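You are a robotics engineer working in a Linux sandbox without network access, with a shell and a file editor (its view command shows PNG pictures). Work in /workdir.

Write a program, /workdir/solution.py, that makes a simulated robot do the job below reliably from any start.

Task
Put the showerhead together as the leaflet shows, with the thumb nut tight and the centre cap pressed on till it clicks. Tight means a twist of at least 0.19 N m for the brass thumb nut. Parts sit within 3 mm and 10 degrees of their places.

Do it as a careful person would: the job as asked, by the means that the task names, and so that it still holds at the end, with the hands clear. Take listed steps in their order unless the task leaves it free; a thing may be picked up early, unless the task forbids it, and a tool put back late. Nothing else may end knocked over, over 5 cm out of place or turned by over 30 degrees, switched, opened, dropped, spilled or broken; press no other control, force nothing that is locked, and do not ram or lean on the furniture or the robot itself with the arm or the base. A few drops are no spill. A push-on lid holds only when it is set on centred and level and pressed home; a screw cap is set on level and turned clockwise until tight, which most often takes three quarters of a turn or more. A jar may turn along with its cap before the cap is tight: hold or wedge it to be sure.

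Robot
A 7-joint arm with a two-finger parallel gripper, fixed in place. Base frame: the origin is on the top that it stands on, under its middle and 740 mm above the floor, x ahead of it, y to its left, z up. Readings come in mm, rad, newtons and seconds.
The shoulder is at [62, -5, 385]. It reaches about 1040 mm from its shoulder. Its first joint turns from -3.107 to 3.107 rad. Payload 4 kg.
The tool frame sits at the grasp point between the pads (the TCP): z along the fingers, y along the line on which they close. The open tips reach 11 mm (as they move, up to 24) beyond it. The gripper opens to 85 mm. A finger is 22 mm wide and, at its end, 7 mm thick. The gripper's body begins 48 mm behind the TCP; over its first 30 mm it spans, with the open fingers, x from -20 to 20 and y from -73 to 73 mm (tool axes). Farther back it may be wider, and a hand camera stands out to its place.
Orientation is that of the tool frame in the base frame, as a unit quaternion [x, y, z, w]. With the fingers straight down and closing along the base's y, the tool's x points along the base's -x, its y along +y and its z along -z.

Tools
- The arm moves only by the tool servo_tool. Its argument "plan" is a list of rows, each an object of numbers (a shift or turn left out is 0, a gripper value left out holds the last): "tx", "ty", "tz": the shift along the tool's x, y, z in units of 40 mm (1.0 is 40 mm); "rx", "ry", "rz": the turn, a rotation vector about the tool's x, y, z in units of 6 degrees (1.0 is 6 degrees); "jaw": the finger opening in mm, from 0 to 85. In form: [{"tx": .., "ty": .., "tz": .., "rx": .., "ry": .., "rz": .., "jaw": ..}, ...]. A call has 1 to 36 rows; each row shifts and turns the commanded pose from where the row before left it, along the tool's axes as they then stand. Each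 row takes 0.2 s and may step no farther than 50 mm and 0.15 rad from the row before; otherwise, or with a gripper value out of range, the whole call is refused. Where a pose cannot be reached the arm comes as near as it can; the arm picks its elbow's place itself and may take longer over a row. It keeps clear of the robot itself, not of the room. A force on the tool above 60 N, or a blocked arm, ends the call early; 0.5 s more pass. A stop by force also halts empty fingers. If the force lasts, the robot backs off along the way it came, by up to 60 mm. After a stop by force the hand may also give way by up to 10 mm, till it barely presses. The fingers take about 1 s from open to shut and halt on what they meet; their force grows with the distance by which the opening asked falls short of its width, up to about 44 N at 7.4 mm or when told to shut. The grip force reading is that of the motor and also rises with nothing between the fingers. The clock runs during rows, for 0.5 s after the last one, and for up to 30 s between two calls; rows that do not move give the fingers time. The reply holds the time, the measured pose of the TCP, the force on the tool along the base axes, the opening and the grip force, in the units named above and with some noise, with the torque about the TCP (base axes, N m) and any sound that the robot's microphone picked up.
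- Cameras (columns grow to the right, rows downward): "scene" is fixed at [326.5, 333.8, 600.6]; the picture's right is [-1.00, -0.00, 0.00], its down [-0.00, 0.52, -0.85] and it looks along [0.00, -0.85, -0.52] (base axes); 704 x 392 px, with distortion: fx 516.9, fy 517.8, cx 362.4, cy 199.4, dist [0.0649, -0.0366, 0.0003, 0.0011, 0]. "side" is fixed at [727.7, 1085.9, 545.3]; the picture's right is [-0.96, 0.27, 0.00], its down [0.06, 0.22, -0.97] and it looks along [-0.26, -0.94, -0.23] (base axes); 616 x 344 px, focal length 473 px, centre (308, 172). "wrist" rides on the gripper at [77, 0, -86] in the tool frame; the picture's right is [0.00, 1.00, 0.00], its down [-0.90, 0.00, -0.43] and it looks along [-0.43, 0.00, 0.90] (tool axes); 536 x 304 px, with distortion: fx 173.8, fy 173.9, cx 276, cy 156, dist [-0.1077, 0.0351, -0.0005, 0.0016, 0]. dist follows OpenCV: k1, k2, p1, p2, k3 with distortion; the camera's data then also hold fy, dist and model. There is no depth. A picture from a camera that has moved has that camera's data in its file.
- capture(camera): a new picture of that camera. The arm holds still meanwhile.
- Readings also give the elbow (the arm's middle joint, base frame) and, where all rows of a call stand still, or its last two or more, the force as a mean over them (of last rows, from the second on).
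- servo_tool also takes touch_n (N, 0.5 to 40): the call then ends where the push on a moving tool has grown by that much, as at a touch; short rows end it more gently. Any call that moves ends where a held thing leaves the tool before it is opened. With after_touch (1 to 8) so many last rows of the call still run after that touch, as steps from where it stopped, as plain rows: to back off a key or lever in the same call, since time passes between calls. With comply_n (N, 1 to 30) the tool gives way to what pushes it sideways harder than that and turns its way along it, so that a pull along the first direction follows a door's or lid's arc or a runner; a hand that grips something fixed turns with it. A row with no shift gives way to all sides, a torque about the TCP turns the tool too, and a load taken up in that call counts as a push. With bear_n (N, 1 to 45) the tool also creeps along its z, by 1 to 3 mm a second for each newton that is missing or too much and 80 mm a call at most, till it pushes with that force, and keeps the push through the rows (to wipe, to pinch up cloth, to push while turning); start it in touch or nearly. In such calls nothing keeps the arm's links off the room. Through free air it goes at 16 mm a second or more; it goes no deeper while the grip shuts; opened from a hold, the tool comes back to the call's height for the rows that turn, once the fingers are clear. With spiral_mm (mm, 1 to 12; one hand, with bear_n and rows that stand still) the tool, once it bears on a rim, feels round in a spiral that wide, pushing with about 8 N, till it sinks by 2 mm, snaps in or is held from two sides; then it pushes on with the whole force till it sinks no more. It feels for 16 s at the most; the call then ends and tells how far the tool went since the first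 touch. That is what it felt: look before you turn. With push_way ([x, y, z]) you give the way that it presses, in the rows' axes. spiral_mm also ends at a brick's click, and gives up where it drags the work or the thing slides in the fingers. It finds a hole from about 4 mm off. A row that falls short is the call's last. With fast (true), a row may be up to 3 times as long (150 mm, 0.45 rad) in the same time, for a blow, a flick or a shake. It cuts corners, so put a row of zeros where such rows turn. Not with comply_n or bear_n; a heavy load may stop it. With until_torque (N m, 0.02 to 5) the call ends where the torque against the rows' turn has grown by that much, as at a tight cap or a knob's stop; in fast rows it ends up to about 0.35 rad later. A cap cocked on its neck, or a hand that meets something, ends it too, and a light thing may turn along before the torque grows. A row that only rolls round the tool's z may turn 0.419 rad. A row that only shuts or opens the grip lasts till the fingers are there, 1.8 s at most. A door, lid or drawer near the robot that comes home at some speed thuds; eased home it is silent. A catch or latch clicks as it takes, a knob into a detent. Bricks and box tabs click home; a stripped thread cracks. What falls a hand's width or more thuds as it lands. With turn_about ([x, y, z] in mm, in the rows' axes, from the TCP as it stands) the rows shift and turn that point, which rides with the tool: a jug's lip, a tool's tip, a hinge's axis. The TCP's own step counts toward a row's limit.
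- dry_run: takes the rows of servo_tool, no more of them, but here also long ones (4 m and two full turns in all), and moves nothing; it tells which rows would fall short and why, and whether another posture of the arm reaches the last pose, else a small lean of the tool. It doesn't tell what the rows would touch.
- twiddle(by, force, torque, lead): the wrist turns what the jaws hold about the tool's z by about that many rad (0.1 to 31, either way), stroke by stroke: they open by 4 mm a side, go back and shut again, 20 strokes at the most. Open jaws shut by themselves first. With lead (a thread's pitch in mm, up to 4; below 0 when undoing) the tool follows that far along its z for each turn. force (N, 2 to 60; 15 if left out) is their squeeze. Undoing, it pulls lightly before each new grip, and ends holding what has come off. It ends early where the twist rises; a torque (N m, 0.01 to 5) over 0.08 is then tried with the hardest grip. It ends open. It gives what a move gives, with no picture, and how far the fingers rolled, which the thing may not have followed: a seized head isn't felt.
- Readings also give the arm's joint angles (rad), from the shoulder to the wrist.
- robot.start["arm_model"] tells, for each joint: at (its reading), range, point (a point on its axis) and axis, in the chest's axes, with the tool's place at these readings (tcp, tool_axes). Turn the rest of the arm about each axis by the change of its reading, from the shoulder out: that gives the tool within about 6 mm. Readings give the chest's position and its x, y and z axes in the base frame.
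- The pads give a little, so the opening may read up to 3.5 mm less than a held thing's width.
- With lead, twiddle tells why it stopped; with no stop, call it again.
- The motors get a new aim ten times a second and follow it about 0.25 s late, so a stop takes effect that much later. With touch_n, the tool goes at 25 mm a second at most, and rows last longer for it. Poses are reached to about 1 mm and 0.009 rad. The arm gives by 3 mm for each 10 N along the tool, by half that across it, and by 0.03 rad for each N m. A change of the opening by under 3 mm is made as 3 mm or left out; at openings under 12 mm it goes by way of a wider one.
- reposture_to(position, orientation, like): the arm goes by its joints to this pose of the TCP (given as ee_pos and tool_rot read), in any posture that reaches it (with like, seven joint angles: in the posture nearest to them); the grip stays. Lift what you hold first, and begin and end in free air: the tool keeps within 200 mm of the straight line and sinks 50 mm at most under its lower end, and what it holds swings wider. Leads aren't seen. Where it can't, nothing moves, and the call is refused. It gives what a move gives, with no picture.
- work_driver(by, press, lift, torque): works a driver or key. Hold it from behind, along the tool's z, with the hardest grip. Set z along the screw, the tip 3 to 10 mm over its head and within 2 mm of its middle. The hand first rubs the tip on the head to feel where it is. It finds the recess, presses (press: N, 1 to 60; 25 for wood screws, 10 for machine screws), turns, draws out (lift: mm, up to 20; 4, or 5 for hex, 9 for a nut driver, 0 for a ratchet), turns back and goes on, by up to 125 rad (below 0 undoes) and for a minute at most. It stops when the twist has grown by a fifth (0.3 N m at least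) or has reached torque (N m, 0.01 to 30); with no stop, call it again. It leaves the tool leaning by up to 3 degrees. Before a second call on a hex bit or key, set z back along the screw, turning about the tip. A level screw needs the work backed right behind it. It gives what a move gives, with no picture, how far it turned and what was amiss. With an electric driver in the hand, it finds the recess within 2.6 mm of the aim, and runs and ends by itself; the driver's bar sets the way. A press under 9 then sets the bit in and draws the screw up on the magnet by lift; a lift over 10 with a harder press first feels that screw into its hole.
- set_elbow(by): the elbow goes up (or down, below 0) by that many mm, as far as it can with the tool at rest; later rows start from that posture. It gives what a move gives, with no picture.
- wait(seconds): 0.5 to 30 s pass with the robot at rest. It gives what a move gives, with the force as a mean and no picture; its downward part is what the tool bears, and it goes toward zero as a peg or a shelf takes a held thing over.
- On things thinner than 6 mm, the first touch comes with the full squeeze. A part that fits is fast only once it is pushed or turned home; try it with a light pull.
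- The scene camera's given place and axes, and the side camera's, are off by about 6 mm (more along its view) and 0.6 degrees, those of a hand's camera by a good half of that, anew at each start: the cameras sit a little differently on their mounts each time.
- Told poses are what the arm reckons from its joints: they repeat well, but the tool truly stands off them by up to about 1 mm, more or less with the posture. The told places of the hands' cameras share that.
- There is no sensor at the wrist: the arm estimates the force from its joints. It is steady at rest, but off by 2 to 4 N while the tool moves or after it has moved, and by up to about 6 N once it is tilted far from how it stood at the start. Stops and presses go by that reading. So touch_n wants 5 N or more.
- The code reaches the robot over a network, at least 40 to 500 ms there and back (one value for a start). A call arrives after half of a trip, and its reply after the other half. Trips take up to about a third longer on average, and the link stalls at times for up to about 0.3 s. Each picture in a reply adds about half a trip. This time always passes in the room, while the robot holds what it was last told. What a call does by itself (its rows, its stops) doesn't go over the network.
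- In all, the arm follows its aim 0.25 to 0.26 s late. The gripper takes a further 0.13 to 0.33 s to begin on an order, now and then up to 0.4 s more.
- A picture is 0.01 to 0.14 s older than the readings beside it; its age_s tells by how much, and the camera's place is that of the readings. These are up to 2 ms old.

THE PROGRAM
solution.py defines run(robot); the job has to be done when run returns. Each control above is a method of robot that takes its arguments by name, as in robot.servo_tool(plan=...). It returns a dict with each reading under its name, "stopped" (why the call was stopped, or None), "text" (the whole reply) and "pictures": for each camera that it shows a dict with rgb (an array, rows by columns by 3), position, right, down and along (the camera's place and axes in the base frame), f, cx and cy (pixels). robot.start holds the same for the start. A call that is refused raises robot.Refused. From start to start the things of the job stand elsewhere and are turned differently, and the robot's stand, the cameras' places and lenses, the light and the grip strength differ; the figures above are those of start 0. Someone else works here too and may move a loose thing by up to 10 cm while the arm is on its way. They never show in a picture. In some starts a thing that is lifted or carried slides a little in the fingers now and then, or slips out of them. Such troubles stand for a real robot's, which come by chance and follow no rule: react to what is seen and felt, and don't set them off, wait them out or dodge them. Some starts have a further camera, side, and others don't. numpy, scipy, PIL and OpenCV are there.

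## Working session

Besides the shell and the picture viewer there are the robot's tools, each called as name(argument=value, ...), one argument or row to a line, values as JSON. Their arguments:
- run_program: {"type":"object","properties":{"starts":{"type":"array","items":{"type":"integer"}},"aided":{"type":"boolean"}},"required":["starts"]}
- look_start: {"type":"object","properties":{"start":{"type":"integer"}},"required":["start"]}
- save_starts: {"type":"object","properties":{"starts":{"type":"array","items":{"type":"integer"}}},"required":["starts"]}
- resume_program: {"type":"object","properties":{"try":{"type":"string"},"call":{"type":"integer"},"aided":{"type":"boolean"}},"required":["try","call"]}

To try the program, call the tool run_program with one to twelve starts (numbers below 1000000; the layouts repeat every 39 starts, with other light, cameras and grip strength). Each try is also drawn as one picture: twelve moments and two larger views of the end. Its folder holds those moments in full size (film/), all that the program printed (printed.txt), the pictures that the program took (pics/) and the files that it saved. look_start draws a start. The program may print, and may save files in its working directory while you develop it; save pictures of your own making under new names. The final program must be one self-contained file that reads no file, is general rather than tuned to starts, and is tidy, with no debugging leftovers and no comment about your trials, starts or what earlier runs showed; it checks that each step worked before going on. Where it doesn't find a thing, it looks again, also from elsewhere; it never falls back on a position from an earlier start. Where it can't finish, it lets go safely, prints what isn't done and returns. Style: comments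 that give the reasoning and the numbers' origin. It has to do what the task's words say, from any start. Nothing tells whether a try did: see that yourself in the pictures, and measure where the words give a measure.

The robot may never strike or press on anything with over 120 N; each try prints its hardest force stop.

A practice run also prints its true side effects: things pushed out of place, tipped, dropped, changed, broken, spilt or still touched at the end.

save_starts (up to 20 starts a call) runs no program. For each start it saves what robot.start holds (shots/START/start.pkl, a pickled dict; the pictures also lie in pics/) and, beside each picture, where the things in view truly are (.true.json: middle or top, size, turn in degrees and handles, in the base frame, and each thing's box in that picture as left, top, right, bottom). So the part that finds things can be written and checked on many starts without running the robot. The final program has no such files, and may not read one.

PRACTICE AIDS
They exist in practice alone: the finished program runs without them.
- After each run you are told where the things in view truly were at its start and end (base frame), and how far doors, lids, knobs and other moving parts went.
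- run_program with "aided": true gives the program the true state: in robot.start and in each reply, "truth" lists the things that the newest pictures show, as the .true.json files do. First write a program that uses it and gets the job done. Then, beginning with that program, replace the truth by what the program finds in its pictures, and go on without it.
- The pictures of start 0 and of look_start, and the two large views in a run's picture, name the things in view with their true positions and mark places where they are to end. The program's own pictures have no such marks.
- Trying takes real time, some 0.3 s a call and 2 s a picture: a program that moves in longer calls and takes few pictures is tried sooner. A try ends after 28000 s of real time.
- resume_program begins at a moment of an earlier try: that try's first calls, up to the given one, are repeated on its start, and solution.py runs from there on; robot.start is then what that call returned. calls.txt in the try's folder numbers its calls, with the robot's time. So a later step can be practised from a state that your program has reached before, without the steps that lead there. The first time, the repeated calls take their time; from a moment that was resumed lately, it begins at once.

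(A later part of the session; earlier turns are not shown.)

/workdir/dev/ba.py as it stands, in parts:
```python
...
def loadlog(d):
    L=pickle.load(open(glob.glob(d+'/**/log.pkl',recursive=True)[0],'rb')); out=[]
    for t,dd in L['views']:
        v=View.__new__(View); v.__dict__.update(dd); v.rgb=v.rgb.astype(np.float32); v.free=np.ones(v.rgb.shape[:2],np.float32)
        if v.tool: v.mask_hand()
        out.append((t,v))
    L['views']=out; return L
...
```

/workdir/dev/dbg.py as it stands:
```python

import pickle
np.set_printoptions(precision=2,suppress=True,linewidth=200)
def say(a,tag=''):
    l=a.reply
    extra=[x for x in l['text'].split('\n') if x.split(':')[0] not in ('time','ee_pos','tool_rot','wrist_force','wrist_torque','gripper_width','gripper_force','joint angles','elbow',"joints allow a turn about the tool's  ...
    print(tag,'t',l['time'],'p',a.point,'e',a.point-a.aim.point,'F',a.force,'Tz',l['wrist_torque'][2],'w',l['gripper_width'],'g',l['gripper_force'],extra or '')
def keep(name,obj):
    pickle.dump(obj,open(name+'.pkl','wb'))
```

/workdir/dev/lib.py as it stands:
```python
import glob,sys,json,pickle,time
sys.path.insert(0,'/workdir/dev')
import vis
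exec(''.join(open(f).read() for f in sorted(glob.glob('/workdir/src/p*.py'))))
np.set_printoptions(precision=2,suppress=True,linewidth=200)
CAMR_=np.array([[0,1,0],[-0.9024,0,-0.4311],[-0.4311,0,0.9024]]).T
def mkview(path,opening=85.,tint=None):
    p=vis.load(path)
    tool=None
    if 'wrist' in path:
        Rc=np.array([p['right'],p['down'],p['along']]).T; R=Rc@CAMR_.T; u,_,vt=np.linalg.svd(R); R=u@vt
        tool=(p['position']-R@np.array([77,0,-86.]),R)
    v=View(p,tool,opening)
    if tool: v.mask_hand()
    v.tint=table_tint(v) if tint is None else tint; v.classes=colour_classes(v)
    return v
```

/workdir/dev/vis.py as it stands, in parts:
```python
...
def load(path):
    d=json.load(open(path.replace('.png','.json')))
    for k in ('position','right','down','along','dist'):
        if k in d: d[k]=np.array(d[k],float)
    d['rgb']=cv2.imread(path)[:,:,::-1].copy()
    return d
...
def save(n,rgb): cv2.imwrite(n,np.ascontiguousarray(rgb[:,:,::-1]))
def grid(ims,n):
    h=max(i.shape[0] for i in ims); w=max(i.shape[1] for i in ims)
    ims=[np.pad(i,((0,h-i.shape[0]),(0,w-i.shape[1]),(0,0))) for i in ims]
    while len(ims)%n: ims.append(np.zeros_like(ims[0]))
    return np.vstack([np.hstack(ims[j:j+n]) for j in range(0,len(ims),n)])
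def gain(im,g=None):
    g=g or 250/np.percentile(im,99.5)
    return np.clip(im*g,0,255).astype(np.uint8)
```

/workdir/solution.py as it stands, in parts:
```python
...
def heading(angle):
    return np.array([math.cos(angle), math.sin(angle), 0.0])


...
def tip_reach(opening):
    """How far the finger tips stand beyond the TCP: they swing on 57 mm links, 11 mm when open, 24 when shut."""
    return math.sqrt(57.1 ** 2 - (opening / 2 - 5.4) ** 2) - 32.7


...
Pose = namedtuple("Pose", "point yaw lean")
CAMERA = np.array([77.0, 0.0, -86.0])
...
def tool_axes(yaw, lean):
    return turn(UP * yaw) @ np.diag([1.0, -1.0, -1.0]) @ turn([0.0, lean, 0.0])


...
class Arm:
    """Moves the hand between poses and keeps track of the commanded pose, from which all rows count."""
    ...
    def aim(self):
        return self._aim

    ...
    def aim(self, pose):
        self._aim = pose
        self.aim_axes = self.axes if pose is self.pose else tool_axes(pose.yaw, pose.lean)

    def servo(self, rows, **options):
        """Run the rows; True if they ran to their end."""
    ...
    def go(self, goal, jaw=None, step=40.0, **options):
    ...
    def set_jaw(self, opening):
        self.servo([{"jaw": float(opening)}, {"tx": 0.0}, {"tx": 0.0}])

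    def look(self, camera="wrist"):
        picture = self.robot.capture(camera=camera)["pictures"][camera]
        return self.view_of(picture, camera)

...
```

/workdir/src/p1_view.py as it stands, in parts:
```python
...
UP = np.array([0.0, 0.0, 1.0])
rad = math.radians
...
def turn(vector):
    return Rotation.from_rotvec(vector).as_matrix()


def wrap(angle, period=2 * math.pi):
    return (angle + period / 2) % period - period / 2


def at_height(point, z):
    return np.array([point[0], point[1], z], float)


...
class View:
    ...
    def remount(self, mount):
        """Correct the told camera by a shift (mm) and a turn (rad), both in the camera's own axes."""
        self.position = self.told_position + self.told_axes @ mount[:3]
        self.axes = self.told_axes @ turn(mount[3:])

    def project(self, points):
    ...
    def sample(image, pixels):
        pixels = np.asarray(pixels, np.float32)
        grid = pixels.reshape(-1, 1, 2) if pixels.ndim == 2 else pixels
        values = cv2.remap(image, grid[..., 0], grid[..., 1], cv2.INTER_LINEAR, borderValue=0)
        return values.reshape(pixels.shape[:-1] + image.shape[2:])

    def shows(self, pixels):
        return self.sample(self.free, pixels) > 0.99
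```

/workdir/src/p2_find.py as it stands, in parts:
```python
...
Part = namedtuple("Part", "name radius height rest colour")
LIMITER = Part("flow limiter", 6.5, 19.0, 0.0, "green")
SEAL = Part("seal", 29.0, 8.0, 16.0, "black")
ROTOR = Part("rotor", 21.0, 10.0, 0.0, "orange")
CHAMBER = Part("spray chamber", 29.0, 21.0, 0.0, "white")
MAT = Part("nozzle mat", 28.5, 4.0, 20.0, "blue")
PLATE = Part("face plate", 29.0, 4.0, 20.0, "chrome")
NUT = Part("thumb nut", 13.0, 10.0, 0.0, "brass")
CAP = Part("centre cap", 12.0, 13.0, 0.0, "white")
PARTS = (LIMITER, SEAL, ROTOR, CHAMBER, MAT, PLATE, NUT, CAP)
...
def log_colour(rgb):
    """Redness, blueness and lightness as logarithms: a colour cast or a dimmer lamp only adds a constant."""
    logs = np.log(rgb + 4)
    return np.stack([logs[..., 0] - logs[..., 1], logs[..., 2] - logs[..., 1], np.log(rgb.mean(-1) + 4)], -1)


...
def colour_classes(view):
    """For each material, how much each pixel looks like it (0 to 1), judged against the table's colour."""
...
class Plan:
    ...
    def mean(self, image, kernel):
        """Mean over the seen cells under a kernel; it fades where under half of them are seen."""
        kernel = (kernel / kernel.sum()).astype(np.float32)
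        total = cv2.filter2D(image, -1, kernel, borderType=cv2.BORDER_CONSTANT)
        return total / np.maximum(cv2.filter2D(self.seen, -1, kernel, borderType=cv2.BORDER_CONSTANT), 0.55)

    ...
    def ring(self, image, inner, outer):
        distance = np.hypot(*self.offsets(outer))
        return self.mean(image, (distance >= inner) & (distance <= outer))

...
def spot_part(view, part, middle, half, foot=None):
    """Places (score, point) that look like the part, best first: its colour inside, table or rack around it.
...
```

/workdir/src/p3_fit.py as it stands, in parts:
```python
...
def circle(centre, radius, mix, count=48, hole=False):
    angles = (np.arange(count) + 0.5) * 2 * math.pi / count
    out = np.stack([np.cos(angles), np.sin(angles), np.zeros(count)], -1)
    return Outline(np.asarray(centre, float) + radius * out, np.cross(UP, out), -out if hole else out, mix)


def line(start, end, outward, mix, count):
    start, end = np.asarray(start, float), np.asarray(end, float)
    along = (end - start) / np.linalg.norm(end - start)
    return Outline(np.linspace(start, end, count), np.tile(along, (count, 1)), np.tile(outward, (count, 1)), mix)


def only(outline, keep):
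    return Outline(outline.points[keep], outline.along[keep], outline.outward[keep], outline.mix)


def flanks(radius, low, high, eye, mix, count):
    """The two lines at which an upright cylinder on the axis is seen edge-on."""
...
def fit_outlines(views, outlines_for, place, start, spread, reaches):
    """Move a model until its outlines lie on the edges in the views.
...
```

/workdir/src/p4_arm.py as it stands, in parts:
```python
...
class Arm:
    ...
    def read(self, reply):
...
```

```bash
cd /workdir; cat > src/p3b_models.py <<'EOF'


# The body in its own frame (origin on the table under the post, x along the handle), from a fit to many pictures.
SOCKET = np.array([15.7, 0.0, 39.0])
POST_TOP = 88.0
Body = namedtuple("Body", "origin yaw")


def behind_body(points, eye, stack):
    """Which points are hidden by head, post, handle, clamp, or the parts stacked on the head up to that height."""
    rays = points[:, None] + np.linspace(0.01, 0.7, 70)[None, :, None] * (eye - points[:, None])
    x, y, z = rays[..., 0], np.abs(rays[..., 1]), rays[..., 2]
    r, risen = np.hypot(x, y), z - points[:, None, 2]
    solid = (((r < 37) & (z < 38) & (risen > 1)) | ((r < 27) & (z < 42) & (risen > 4)) | ((r < 31) & (z < stack))
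             | ((r < 8.2) & (z < 54)) | ((r < 7) & (z < 74)) | ((r < 4.5) & (z < 90))
             | ((x > 20) & (x < 235) & (y < 15) & (z < 38) & (risen > 1))
             | ((x > 125) & (x < 165) & (y < 23) & (z < 42)))
    return solid.any(1)


def cradle_outlines(eye, stack=0.0):
    """The cradle's plate, 235 x 79.4 x 6 mm. Where the eye sees a side of it, the outline is that side's foot."""
    outlines = []
    for start, end, out, count in (((-42, 39.7), (187, 39.7), (0, 1), 50), ((-42, -39.7), (187, -39.7), (0, -1), 50),
                                   ((-44.7, -37), (-44.7, 37), (-1, 0), 20), ((190.4, -37), (190.4, 37), (1, 0), 14)):
        z = 0.0 if (eye[:2] - start) @ out > 0 else 6.1
        outlines.append(line((*start, z), (*end, z), (*out, 0), -LIGHT, count))
    return [only(outline, ~behind_body(outline.points, eye, stack)) for outline in outlines]


def body_outlines(eye, stack=0.0):
    """The cradle, its four screws, the limiter's socket and the post."""
    rounds = [circle((x, y, 9.6), 3.9, LIGHT, 12) for x in (-36, 180) for y in (-30.9, 30.9)]
    rounds.append(circle(SOCKET, 6.6, -LIGHT, 32))
    outlines = [only(outline, ~behind_body(outline.points, eye, stack)) for outline in rounds]
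    if not stack:
        outlines += flanks(7.8, 42, 50, eye, YELLOW, 8)
        tip, distance = circle((0, 0, POST_TOP), 3.0, YELLOW, 24), math.hypot(eye[0], eye[1])
        outlines.append(only(tip, (tip.outward[:, :2] @ eye[:2] < -0.3 * distance) & (distance > 30)))
    return outlines + cradle_outlines(eye, stack)


def upright(values):
    return np.array([values[0], values[1], 0.0]), turn(UP * values[2])


# For each colour, the mix that sets it off best from table, rack and cradle.
MIXES = {"green": np.array([-1.0, 1.0, 0.0]), "orange": np.array([1.0, -1.0, 0.0]), "brass": YELLOW,
         "blue": np.array([-1.0, 0.0, 1.0]), "white": np.array([-0.4, 0.0, 1.0]), "black": -LIGHT,
         "chrome": np.array([-0.5, 0.0, 1.0])}


def part_outlines(part, eye):
    """A part's outline around its foot's middle: the top rim where no side is seen, else the foot's rim; its bore."""
    mix, count = MIXES[part.colour], int(24 + 2 * part.radius)

    def wall(radius, hole):
        top, foot = (circle((0, 0, z), radius, mix, count, hole) for z in (part.height, 0))
        faces_eye = ((eye - top.points) * top.outward).sum(1) > 0
        return [only(top, ~faces_eye), only(foot, faces_eye)]

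    outlines = wall(part.radius, False) + flanks(part.radius, 2, part.height - 2, eye, mix, int(part.height / 3))
    if part is SEAL:
        outlines += wall(25.0, True)
    elif part is PLATE:
        outlines = outlines[:1] + [only(circle((0, 0, part.height), part.radius, mix, count),
                                        ((eye - circle((0, 0, 0), part.radius, mix, count).points)
                                         * circle((0, 0, 0), part.radius, mix, count).outward).sum(1) > 0)]
    elif part is CHAMBER:
        outlines.append(circle((0, 0, part.height), 6.5, LIGHT, 24, True))
    elif part is LIMITER:
        outlines.append(circle((0, 0, part.height), 2.0, LIGHT, 8, True))
    return outlines


def fit_part(views, part, foot, spread, reaches=(5, 3, 2)):
    """The middle of a level part's foot."""
    return fit_outlines(views, lambda eye: part_outlines(part, eye), lambda values: (values, np.eye(3)),
                        foot, spread, reaches)


def quarter_heading(view, part, foot, axes=np.eye(3)):
    """Heading (mod 90 degrees) of the mat's four nozzle groups or the plate's four windows, and how clear it is.

    They face the flats of the square hole. Their heading is the phase of the fourth harmonic on a ring."""
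    angles = np.radians(np.arange(0, 360, 2.0))
    ways = np.stack([np.cos(angles), np.sin(angles), 0 * angles], -1)
    radii, z = (np.arange(17.0, 25.1), 7.0) if part is MAT else (np.arange(18.0, 23.1), 3.0)
    pixels = view.project(foot + (radii[:, None, None] * ways + z * UP) @ axes.T)
    values = view.sample(view.rgb, pixels) @ (-LIGHT if part is MAT else -MIXES["chrome"])
    seen = view.shows(pixels).all(0)
    if seen.sum() < 60:
        return 0.0, 0.0
    waves = [f(k * angles[seen]) for k in (4, 1) for f in (np.cos, np.sin)] + [np.ones(seen.sum())]
    profile = values.mean(0)[seen]
    weights = np.linalg.lstsq(np.array(waves).T, profile, rcond=None)[0]
    rest = profile - np.array(waves[2:]).T @ weights[2:]
    return math.atan2(weights[1], weights[0]) / 4, math.hypot(*weights[:2]) / (math.sqrt(2) * rest.std() + 1e-6)
EOF
cat > dev/t2.py <<'EOF'
exec(open('/workdir/dev/ba.py').read().split("if __name__")[0])
def draw(v,outs,o,A,c,h,s=None):
    px=v.project(o); h=int(h); x0,y0=int(px[0])-h,int(px[1])-h; k=300/(2*h)
    M=np.array([[k,0,-(x0)*k],[0,k,-(y0)*k]]); im=cv2.warpAffine(vis.gain(v.rgb),M,(300,300),flags=cv2.INTER_CUBIC)
    for ol in outs:
        if len(ol.points):
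            for p in v.project(o+ol.points@A.T): cv2.circle(im,(int((p[0]-x0)*k),int((p[1]-y0)*k)),1,(255,0,255),-1)
    return im
if __name__=='__main__':
  tiles=[]
  for s in (4,0,9,12,13,35):
    L=loadlog(f'runs/006_start{s}'); V=[v for t,v in L['views'] if t in('body','survey')]
    def place(x,V=V):
        for v in V: v.remount(x[3:])
        return upright(x)
    f=fit_outlines(V[:1],cradle_outlines,upright,[*L['B'][:2],L['by']],[30,30,.2],[10,6,3,2])
    f=fit_outlines(V,body_outlines,place,[*f.values,0,0,0,0,0,0],[10,10,.1,3,3,4,.006,.006,.006],[7,5,3,2,2]); print(s,f)
    tr=json.load(open(f'shots/{s}/pics/000_scene.true.json'))['things']
    for t,v in L['views']:
        for p,T in zip(PARTS,tr):
            if p.name==t:
                v.remount(f.values[3:]); v.classes=colour_classes(v)
                c=spot_part(v,p,T['centre'],100)
                if not c: print('none',t); continue
                g=fit_part([v],p,at_height(c[0][1],p.rest),[10,10,.01]); g2=fit_part([v],p,g.values,[10,10,20])
                q=quarter_heading(v,p,g.values) if p in(MAT,PLATE) else None
                print('  ',t[-6:].rjust(6),[round(x[0],2) for x in c],g.values[:2]-T['centre'][:2],round(g.share,2),round(g.error,2),'| z',(g2.values-g.values)[2].round(1),round(g2.error,2),q and (round(math.degrees(wrap(q[0]-rad(T['yaw']),math.pi/2)),1),round(q[1],2)) or '')
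                if s in(0,12,13): tiles.append(draw(v,part_outlines(p,v.position-g.values),g.values,np.eye(3),None,p.radius*1.2+8))
  vis.save('dev/a.png',cv2.resize(vis.grid(tiles,8),None,fx=.75,fy=.75,interpolation=cv2.INTER_AREA))
EOF
python3 dev/t2.py
```

```text
4 Fit(values=array([ 318.28, -458.63,    3.32,    0.22,   -3.07,   -0.57,   -0.  ,    0.  ,   -0.  ]), share=0.9547563805104409, error=0.15296485291074907)
   imiter [0.95] [-0.6   1.17] 1.0 0.31 | z -9.4 0.08 
none seal
    rotor [0.27] [-0.24  1.04] 0.85 0.45 | z 4.3 0.1 
   hamber [0.94, 0.28] [0.08 1.52] 1.0 0.21 | z -1.4 0.08 
   le mat [1.0] [-0.5   0.73] 0.95 0.32 | z 2.0 0.07 (0.1, np.float64(0.94))
    plate [0.78] [-0.51  1.32] 0.9 0.09 | z -0.3 0.09 (0.1, np.float64(0.73))
   mb nut [0.79] [-0.5   1.62] 0.4 0.94 | z -14.9 0.06 
0 Fit(values=array([ 211.82, -423.54,    3.32,    0.86,   -2.69,    1.69,   -0.  ,    0.01,    0.  ]), share=0.966189111747851, error=0.16825865048228958)
   imiter [0.93] [-0.14  0.74] 0.77 0.4 | z -16.4 0.2 
none seal
    rotor [0.41] [-0.87  0.3 ] 0.91 0.42 | z 4.0 0.12 
   le mat [1.0] [-0.93  0.58] 1.0 0.26 | z 1.5 0.07 (0.7, np.float64(0.89))
    plate [0.77] [-0.68  0.82] 0.68 0.22 | z -1.2 0.18 (-0.8, np.float64(0.61))
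9 Fit(values=array([ 283.24, -355.25,    3.32,   -2.58,   -1.56,   -3.22,   -0.01,   -0.  ,   -0.  ]), share=0.9123112659698026, error=0.2138122646880578)
none seal
    rotor [0.6] [ 0.11 -1.66] 0.89 0.43 | z 4.1 0.12 
   le mat [1.0] [ 0.82 -1.1 ] 0.99 0.32 | z 2.0 0.09 (0.0, np.float64(0.92))
    plate [0.86, 0.33, 0.31, 0.29] [ 0.22 -1.88] 0.88 0.2 | z -1.6 0.13 (0.3, np.float64(0.69))
   re cap [1.0] [ 0.01 -1.63] 1.0 0.2 | z -3.8 0.08 
12 Fit(values=array([ 549.58, -199.24,    4.1 ,   -0.1 ,    1.75,    0.02,    0.  ,    0.  ,    0.  ]), share=0.9526285384170999, error=0.1850904106746388)
   imiter [0.98] [-1.1  0.8] 0.98 0.29 | z -9.1 0.06 
none seal
    rotor [0.3] [-0.14  1.75] 0.86 0.45 | z 4.1 0.08 
   hamber [0.92] [-0.81  0.74] 1.0 0.2 | z -1.4 0.06 
   le mat [1.0] [-0.77  1.06] 1.0 0.29 | z 1.9 0.09 (0.7, np.float64(0.93))
    plate [0.89] [0.51 0.7 ] 0.99 0.09 | z -0.3 0.06 (0.5, np.float64(0.69))
   mb nut [0.89] [-1.27  0.73] 0.42 0.84 | z -15.0 0.04 
   re cap [1.0] [-0.52  0.17] 1.0 0.17 | z -2.8 0.06 
13 Fit(values=array([550.71, 250.59,   0.96,   4.23,   1.24,   6.08,  -0.  ,  -0.  ,   0.  ]), share=0.9504702194357367, error=0.15441148451067052)
   imiter [0.99] [0.49 0.29] 0.77 0.35 | z -12.3 0.23 
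none seal
    rotor [0.59] [0.38 0.57] 0.92 0.42 | z 3.8 0.12 
   hamber [0.94] [0.85 1.11] 1.0 0.16 | z -1.2 0.09 
   le mat [1.0] [0.81 0.31] 1.0 0.33 | z 1.9 0.08 (-1.3, np.float64(0.92))
    plate [0.84] [1.3  0.42] 1.0 0.29 | z -1.6 0.11 (-0.4, np.float64(0.74))
   mb nut [0.97] [0.14 2.97] 0.44 0.18 | z -18.2 0.21 
   re cap [1.0] [0.55 0.08] 0.98 0.25 | z -3.8 0.08 
35 Fit(values=array([ 175.73, -530.13,    3.32,    0.39,   -1.03,    4.36,    0.  ,    0.  ,   -0.01]), share=0.9634994206257242, error=0.19836471407050843)
   imiter [0.99] [-0.36  0.25] 0.76 0.37 | z -14.0 0.07 
none seal
    rotor [0.37] [-0.43  0.01] 0.97 0.36 | z 3.3 0.12 
   hamber [0.91] [-0.65  0.48] 1.0 0.27 | z -1.9 0.08 
   le mat [1.0] [-1.4   0.04] 1.0 0.27 | z 1.6 0.05 (1.0, np.float64(0.94))
    plate [0.75] [-1.18  0.68] 0.91 0.13 | z -0.5 0.13 (0.3, np.float64(0.73))
   mb nut [0.91] [0.23 0.13] 0.42 0.71 | z -16.8 0.1 
   re cap [1.0, 0.6, 0.53] [-0.9   0.08] 1.0 0.28 | z -4.6 0.09 
```

View /workdir/dev/a.png

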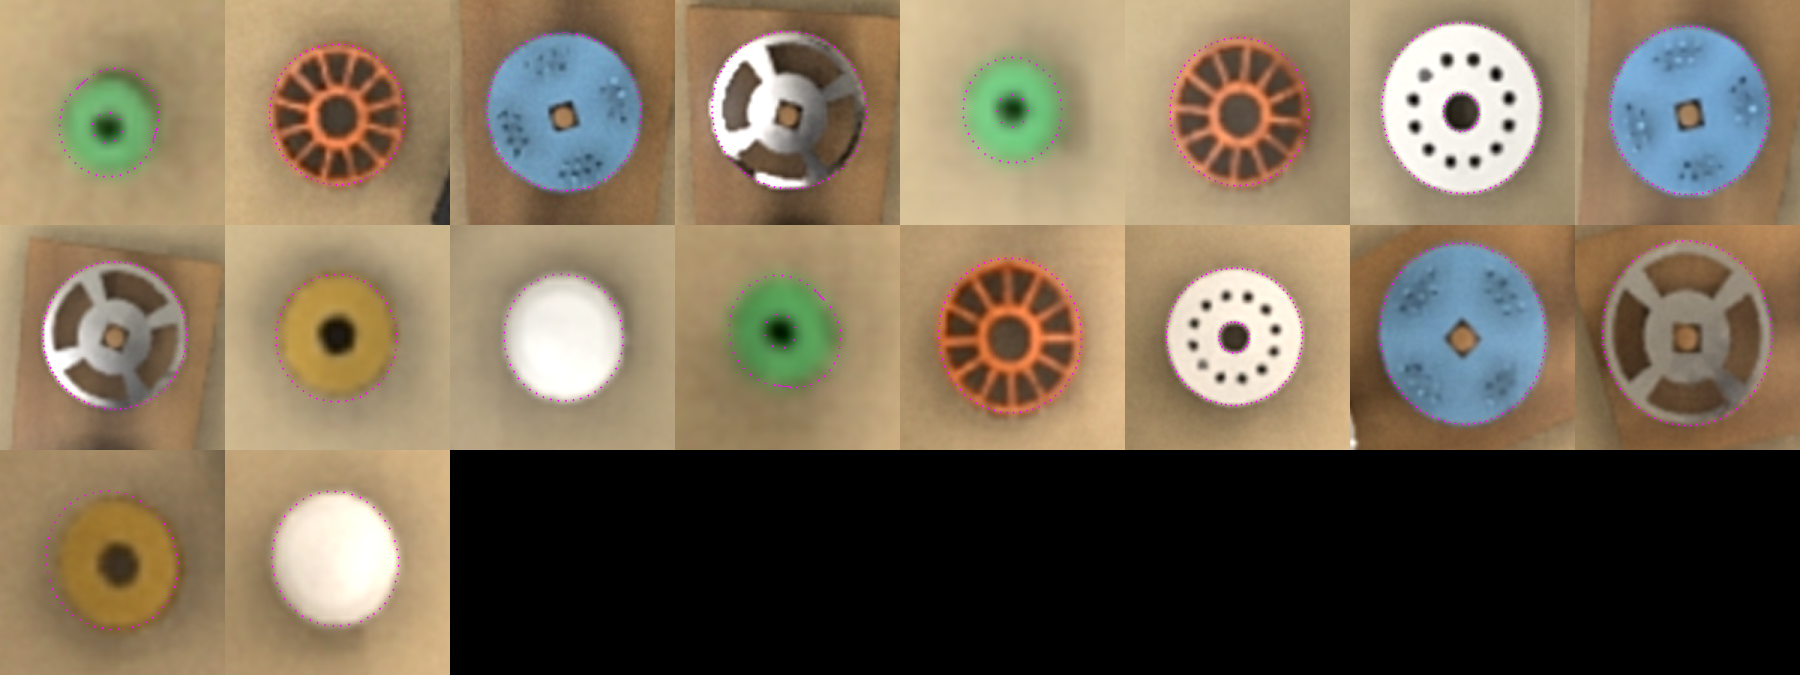

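```bash
cd /workdir; python3 - <<'EOF'
s=open('src/p2_find.py').read()
s=s.replace('"flow limiter", 6.5','"flow limiter", 6.3').replace('"rotor", 21.0','"rotor", 21.3').replace('"spray chamber", 29.0','"spray chamber", 28.8').replace('"nozzle mat", 28.5','"nozzle mat", 28.7').replace('"thumb nut", 13.0','"thumb nut", 12.2').replace('"centre cap", 12.0','"centre cap", 11.8').replace('"face plate", 29.0','"face plate", 28.9')
open('src/p2_find.py','w').write(s)
EOF
cat > dev/t3.py <<'EOF'
exec(open('/workdir/dev/ba.py').read().split("if __name__")[0])
for s in (4,0,9,12,13,35):
    L=loadlog(f'runs/006_start{s}'); tr=json.load(open(f'shots/{s}/pics/000_scene.true.json'))['things']
    V=[v for t,v in L['views'] if t in('body','survey')]
    def place(x,V=V):
        for v in V: v.remount(x[3:])
        return upright(x)
    f=fit_outlines(V[:1],cradle_outlines,upright,[*L['B'][:2],L['by']],[30,30,.2],[10,6,3,2])
    f=fit_outlines(V,body_outlines,place,[*f.values,0,0,0,0,0,0],[10,10,.1,3,3,4,.006,.006,.006],[7,5,3,2,2])
    if s==4: print(list(f.values.round(5)))
    v=dict(L['views'])['seal']; v.remount(f.values[3:])
    g=fit_part([v],SEAL,[*tr[1]['centre'][:2],16],[10,10,.01]); g2=fit_part([v],SEAL,g.values,[10,10,10])
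    C=log_colour(v.rgb); tab=np.median(C[np.hypot(*(C[...,:2]-v.tint).transpose(2,0,1))<0.05],0)
    print(s,g.share,g.error,g2.values[2],[ (np.median(v.sample(C,v.project(circle(g.values+8*UP,r,0).points)),0)-tab) for r in (18,27,35)])
EOF
python3 dev/t3.py
cat > dev/x.py <<'EOF'
LOG=open('log.txt','w')
_print=print
def print(*a): _print(*a,file=LOG); LOG.flush()
def cam_over(c,z,yaw,lean=0.):
    R=tool_axes(yaw,lean); o=R@CAMERA
    return Pose(np.array([c[0]-o[0],c[1]-o[1],z]),yaw,lean)
M4=[318.28, -458.63, 3.3193, 0.22, -3.07, -0.57, 0,0,0]
def settle(a,goal,tol=0.35,n=5,**k):
    a.go(goal,**k)
    for i in range(n):
        e=goal.point-a.point
        if np.hypot(*e[:2])<tol and abs(e[2])<0.7: break
        a.go(Pose(a.aim.point+0.8*e,goal.yaw,goal.lean))
def shift(a,d,**k): return a.go(Pose(a.aim.point+np.array(d,float),a.aim.yaw,a.aim.lean),**k)
def pick(a,part,c,yaw,lean,tipz,squeeze=9,xoff=0,opening=None):
    a.go(Pose(at_height(a.point,135),a.aim.yaw,a.aim.lean))
    g=cam_over(c,130,yaw,lean)
    a.go(g,jaw=opening or min(85,2*part.radius+18)); a.set_jaw(opening or min(85,2*part.radius+18))
    f=fit_part([a.look()],part,at_height(c,part.rest),[10,10,.01]); print('top',f)
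    foot=f.values; R=tool_axes(yaw,lean)
    tcp=foot+UP*tipz+xoff*heading(yaw)-R[:,2]*tip_reach(2*part.radius)
    a.go(Pose(at_height(tcp,130),yaw,lean)); settle(a,Pose(tcp+UP*25,yaw,lean))
    v=a.look(); f=fit_part([v],part,foot,[10,10,.01]); print('hover',f)
    settle(a,Pose(tcp,yaw,lean),step=15); say(a,'down')
    a.set_jaw(max(0,2*part.radius-squeeze)); say(a,'grip')
    held=(foot-a.point)@a.axes
    shift(a,[0,0,25],step=10); a.go(Pose(at_height(a.aim.point,140),yaw,lean)); say(a,'up')
    inhand(a,part,held)
    return held
def inhand(a,part,held):
    v=a.look(); e=a.point+a.axes@held
    f=fit_part([v],part,e,[5,5,.01]); g=fit_part([v],part,e,[5,5,5]); print('inhand',held,(f.values-e)@a.axes,round(f.share,2),round(f.error,2),(g.values-e)@a.axes,round(g.share,2),round(g.error,2))
    return v
def over(a,held,target,yaw,lean,**k):
    R=tool_axes(yaw,lean); settle(a,Pose(np.array(target,float)-R@held,yaw,lean),**k)
def foot(a,held): return a.point+a.axes@held
def still(n): return [{'tx':0.0}]*n
def bear(a,n,rows=5,**k):
    a.servo(still(rows),bear_n=n,**k); say(a,f'bear{n}'); a.aim=a.pose
EOF
cat > dev/e5.py <<'EOF'
def run(robot):
    a=Arm(robot); a.mount=np.array(M4[3:]); B=np.array([*M4[:2],0]); by=M4[2]
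    held=pick(a,LIMITER,(293,-359),by+rad(30),0,12.5,xoff=3)
    S=B+turn(UP*by)@SOCKET
    over(a,held,at_height(S,100),by,0)
    over(a,held,S+UP*4,by,0,step=15); inhand(a,LIMITER,held); say(a,'above')
    for i in range(8):
        ok=shift(a,[0,0,-2],step=1,touch_n=6); say(a,'d'); print(foot(a,held)-S)
        if not ok: break
    bear(a,10); print(foot(a,held)-S)
    bear(a,20); print(foot(a,held)-S)
    inhand(a,LIMITER,held)
    a.set_jaw(22); say(a,'open'); shift(a,[0,0,70],step=15); a.look()
    held=pick(a,SEAL,(358,-602),rad(-60),0,1.0,squeeze=2)
    say(a,'seal')
EOF
python3 - <<'EOF'
import subprocess,re
o=subprocess.run('cd /workdir; python3 dev/t3.py',shell=True,capture_output=True,text=True).stdout.split('\n')[0]
v=re.findall(r'\(([-\d.e]+)\)',o); s=open('/workdir/dev/x.py').read(); s=re.sub(r'M4=\[.*\]','M4=['+','.join(v)+']',s); open('/workdir/dev/x.py','w').write(s)
EOF
cat src/p*.py dev/dbg.py dev/x.py dev/e5.py > solution.py
```

```text
[np.float64(318.28456), np.float64(-458.63392), np.float64(3.31864), np.float64(0.22139), np.float64(-3.07454), np.float64(-0.56827), np.float64(-0.00428), np.float64(0.00394), np.float64(-0.00398)]
4 0.9512195121951219 0.2936820985269349 13.964172218542938 [array([ 0.1 , -0.02, -0.74], dtype=float32), array([-0.03,  0.16, -1.28], dtype=float32), array([ 0.11, -0.05, -0.44], dtype=float32)]
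0 0.9207317073170732 0.3064269967019541 13.886783786706072 [array([ 0.1 , -0.02, -0.76], dtype=float32), array([-0.03,  0.15, -1.22], dtype=float32), array([ 0.11, -0.04, -0.45], dtype=float32)]
9 0.926829268292683 0.32341031026496103 13.830478572191996 [array([ 0.1 , -0.02, -0.58], dtype=float32), array([-0.03,  0.16, -1.09], dtype=float32), array([ 0.1 , -0.02, -0.25], dtype=float32)]
12 0.9695121951219512 0.28774678759522365 14.021227254450514 [array([ 0.1 ,  0.01, -0.71], dtype=float32), array([-0.03,  0.17, -1.23], dtype=float32), array([ 0.12, -0.04, -0.43], dtype=float32)]
13 0.9024390243902439 0.30897688183047173 14.083017953327186 [array([ 0.13, -0.09, -0.83], dtype=float32), array([-0.02,  0.15, -1.32], dtype=float32), array([ 0.13, -0.13, -0.53], dtype=float32)]
35 0.9512195121951219 0.28298851734626806 14.232479173689656 [array([ 0.12, -0.06, -0.92], dtype=float32), array([-0.03,  0.15, -1.44], dtype=float32), array([ 0.12, -0.06, -0.52], dtype=float32)]
```

run_program(
  starts=[4],
)

```text
start 4: the program ran to its end; ended at 71 s after 61 calls; force stops 0; side effects: none; picture: runs/007_start4/film.png
truly, at the start (base frame, mm): green flow limiter middle [293.0, -359.0, 10.0], turned -73.0 degrees; black seal middle [358.0, -602.0, 20.0], turned 120.0 degrees; orange rotor middle [489.0, -548.0, 5.0], turned 133.0 degrees; white spray chamber middle [388.0, -352.0, 11.0], turned 114.0 degrees; blue nozzle mat middle [397.0, -669.0, 25.0], turned 140.0 degrees; chrome face plate middle [436.0, -737.0, 22.0], turned 105.0 degrees; brass thumb nut middle [208.0, -365.0, 5.0], turned 54.0 degrees; white centre cap middle [114.0, -313.0, 7.0], turned 27.0 degrees; leaflet middle [35.0, -691.0, 133.0], turned 131.0 degrees
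truly, at the end (base frame, mm): green flow limiter middle [284.0, -343.0, 7.0], turned -170.0 degrees; black seal middle [357.0, -601.0, 20.0], turned 120.0 degrees; orange rotor middle [489.0, -548.0, 5.0], turned 133.0 degrees; white spray chamber middle [388.0, -352.0, 11.0], turned 114.0 degrees; blue nozzle mat middle [397.0, -669.0, 25.0], turned 140.0 degrees; chrome face plate middle [436.0, -737.0, 22.0], turned 105.0 degrees; brass thumb nut middle [208.0, -365.0, 5.0], turned 54.0 degrees; white centre cap middle [114.0, -313.0, 7.0], turned 27.0 degrees; oak peg board middle [397.0, -669.0, 13.0], turned 120.0 degrees; leaflet middle [35.0, -691.0, 133.0], turned 131.0 degrees
```

```bash
cd /workdir; d=$(ls -dt runs/* | head -1); cat $d/log.txt; tail -3 $d/calls.txt
```

```text
top Fit(values=array([ 293.05, -358.01,   -0.  ]), share=1.0, error=0.17330493690639776)
hover Fit(values=array([ 292.31, -357.96,   -0.  ]), share=0.7142857142857143, error=0.4960563084884163)
down t 15.3 p [ 291.  -360.    36.9] e [-0.44  0.54 -0.31] F [ 2.3 -0.5 -0.8] Tz 0.1 w 30.8 g 0.0 
grip t 17.4 p [ 290.9 -360.    36.8] e [-0.54  0.54 -0.41] F [ 2.33 -0.48 -0.72] Tz 0.11 w 12.7 g 26.8 
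up t 19.9 p [ 290.8 -360.1  140.2] e [-0.64  0.44  0.2 ] F [ 3.2 -0.9 -0.5] Tz 0.17 w 12.7 g 27.3 
inhand [-3.    0.1  36.79] [-0.26  0.42  0.  ] 0.52 0.48 [-5.3   0.26  7.72] 0.96 0.1
inhand [-3.    0.1  36.79] [0. 0. 0.] 0.0 9.0 [0. 0. 0.] 0.0 9.0
above t 31.2 p [ 300.1 -462.    80.2] e [-0.28  0.34 -0.38] F [ 1.   0.1 -1. ] Tz -0.03 w 4.1 g 0.1 
d t 32.8 p [ 300.3 -462.6   79.1] e [-0.08 -0.26  0.52] F [ 1.6  0.1 -0.6] Tz -0.02 w 4.1 g 0.1 
[ 0.27 -0.73  3.29]
d t 33.9 p [ 300.2 -462.1   76.5] e [-0.18  0.24 -0.08] F [ 1.9 -0.6 -1.1] Tz 0.15 w 4.1 g 0.1 
[ 0.17 -0.23  0.69]
d t 35.1 p [ 300.3 -462.7   74.4] e [-0.08 -0.36 -0.18] F [ 2.4 -0.7 -0.8] Tz 0.15 w 4.1 g 0.1 
[ 0.27 -0.83 -1.41]
d t 36.3 p [ 299.8 -463.1   72.5] e [-0.58 -0.76 -0.08] F [ 2.2 -1.  -0.2] Tz 0.04 w 4.1 g 0.0 
[-0.23 -1.23 -3.31]
d t 37.4 p [ 299.8 -463.1   72.4] e [-0.58 -0.76  1.82] F [1.6 0.1 3.3] Tz 0.04 w 4.1 g 0.9 
[-0.23 -1.23 -3.41]
d t 38.6 p [ 299.8 -463.    72.4] e [-0.58 -0.66  3.82] F [1.  0.2 6.7] Tz 0.05 w 4.1 g 0.4 
[-0.15 -1.19 -3.4 ]
d t 39.8 p [ 299.8 -463.1   72.4] e [-0.58 -0.76  5.82] F [ 0.2  1.3 10.5] Tz 0.06 w 4.3 g 0.7 
[-0.08 -1.29 -3.4 ]
d t 41.0 p [ 299.7 -462.8   72.4] e [0. 0. 0.] F [ 1.3 -0.6  0.3] Tz 0.03 w 4.1 g 0.1 ["stopped in row 2: the force on the tool changed by as much as was asked; the commanded pose now lies on the row's line, as far along as the tool got"]
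[-0.19 -0.84 -3.4 ]
bear10 t 42.8 p [ 299.9 -462.4   63.9] e [ 0.2  0.4 -8.5] F [1.11 0.6  6.17] Tz 0.2 w 4.3 g 0.6 
[ -0.    -0.37 -11.89]
bear20 t 44.5 p [ 299.9 -462.5   63.9] e [ 0.  -0.1  0. ] F [-0.77  4.76 18.81] Tz 0.22 w 4.3 g 1.6 
[ -0.    -0.47 -11.89]
inhand [-3.    0.1  36.79] [0. 0. 0.] 0.0 9.0 [0. 0. 0.] 0.0 9.0
open t 47.3 p [ 299.8 -462.2   63.9] e [-0.1  0.3  0. ] F [ 2.89 -1.16  0.29] Tz 0.15 w 22.0 g 0.1 
top Fit(values=array([ 357.22, -600.57,   15.99]), share=0.9085365853658537, error=0.37146602759497427)
hover Fit(values=array([ 357.3 , -600.55,   15.99]), share=0.5426829268292683, error=0.2819127305440862)
down t 65.8 p [ 356.9 -600.6   36.7] e [ 0.02 -0.54 -8.92] F [ 1.8 -0.3 -0.6] Tz 0.09 w 76.4 g 0.0 
grip t 67.8 p [ 357.1 -600.3   36.5] e [ 0.22 -0.24 -9.12] F [ 1.7  -0.18 -0.41] Tz 0.13 w 57.3 g 0.7 
up t 70.3 p [ 357.2 -599.5  130.9] e [ 0.32  0.56 -9.1 ] F [ 2.4 -0.8 -0.3] Tz 0.05 w 56.4 g 0.0 
inhand [ 0.27 -0.01 20.51] [ 1.26 -1.58 -0.  ] 0.15 0.62 [ 3.07  0.86 -3.35] 0.15 0.58
seal t 70.3 p [ 357.2 -599.5  130.9] e [ 0.32  0.56 -9.1 ] F [ 2.4 -0.8 -0.3] Tz 0.05 w 56.4 g 0.0 
59 69.1 s servo_tool
60 70.3 s servo_tool
61 70.5 s capture
```

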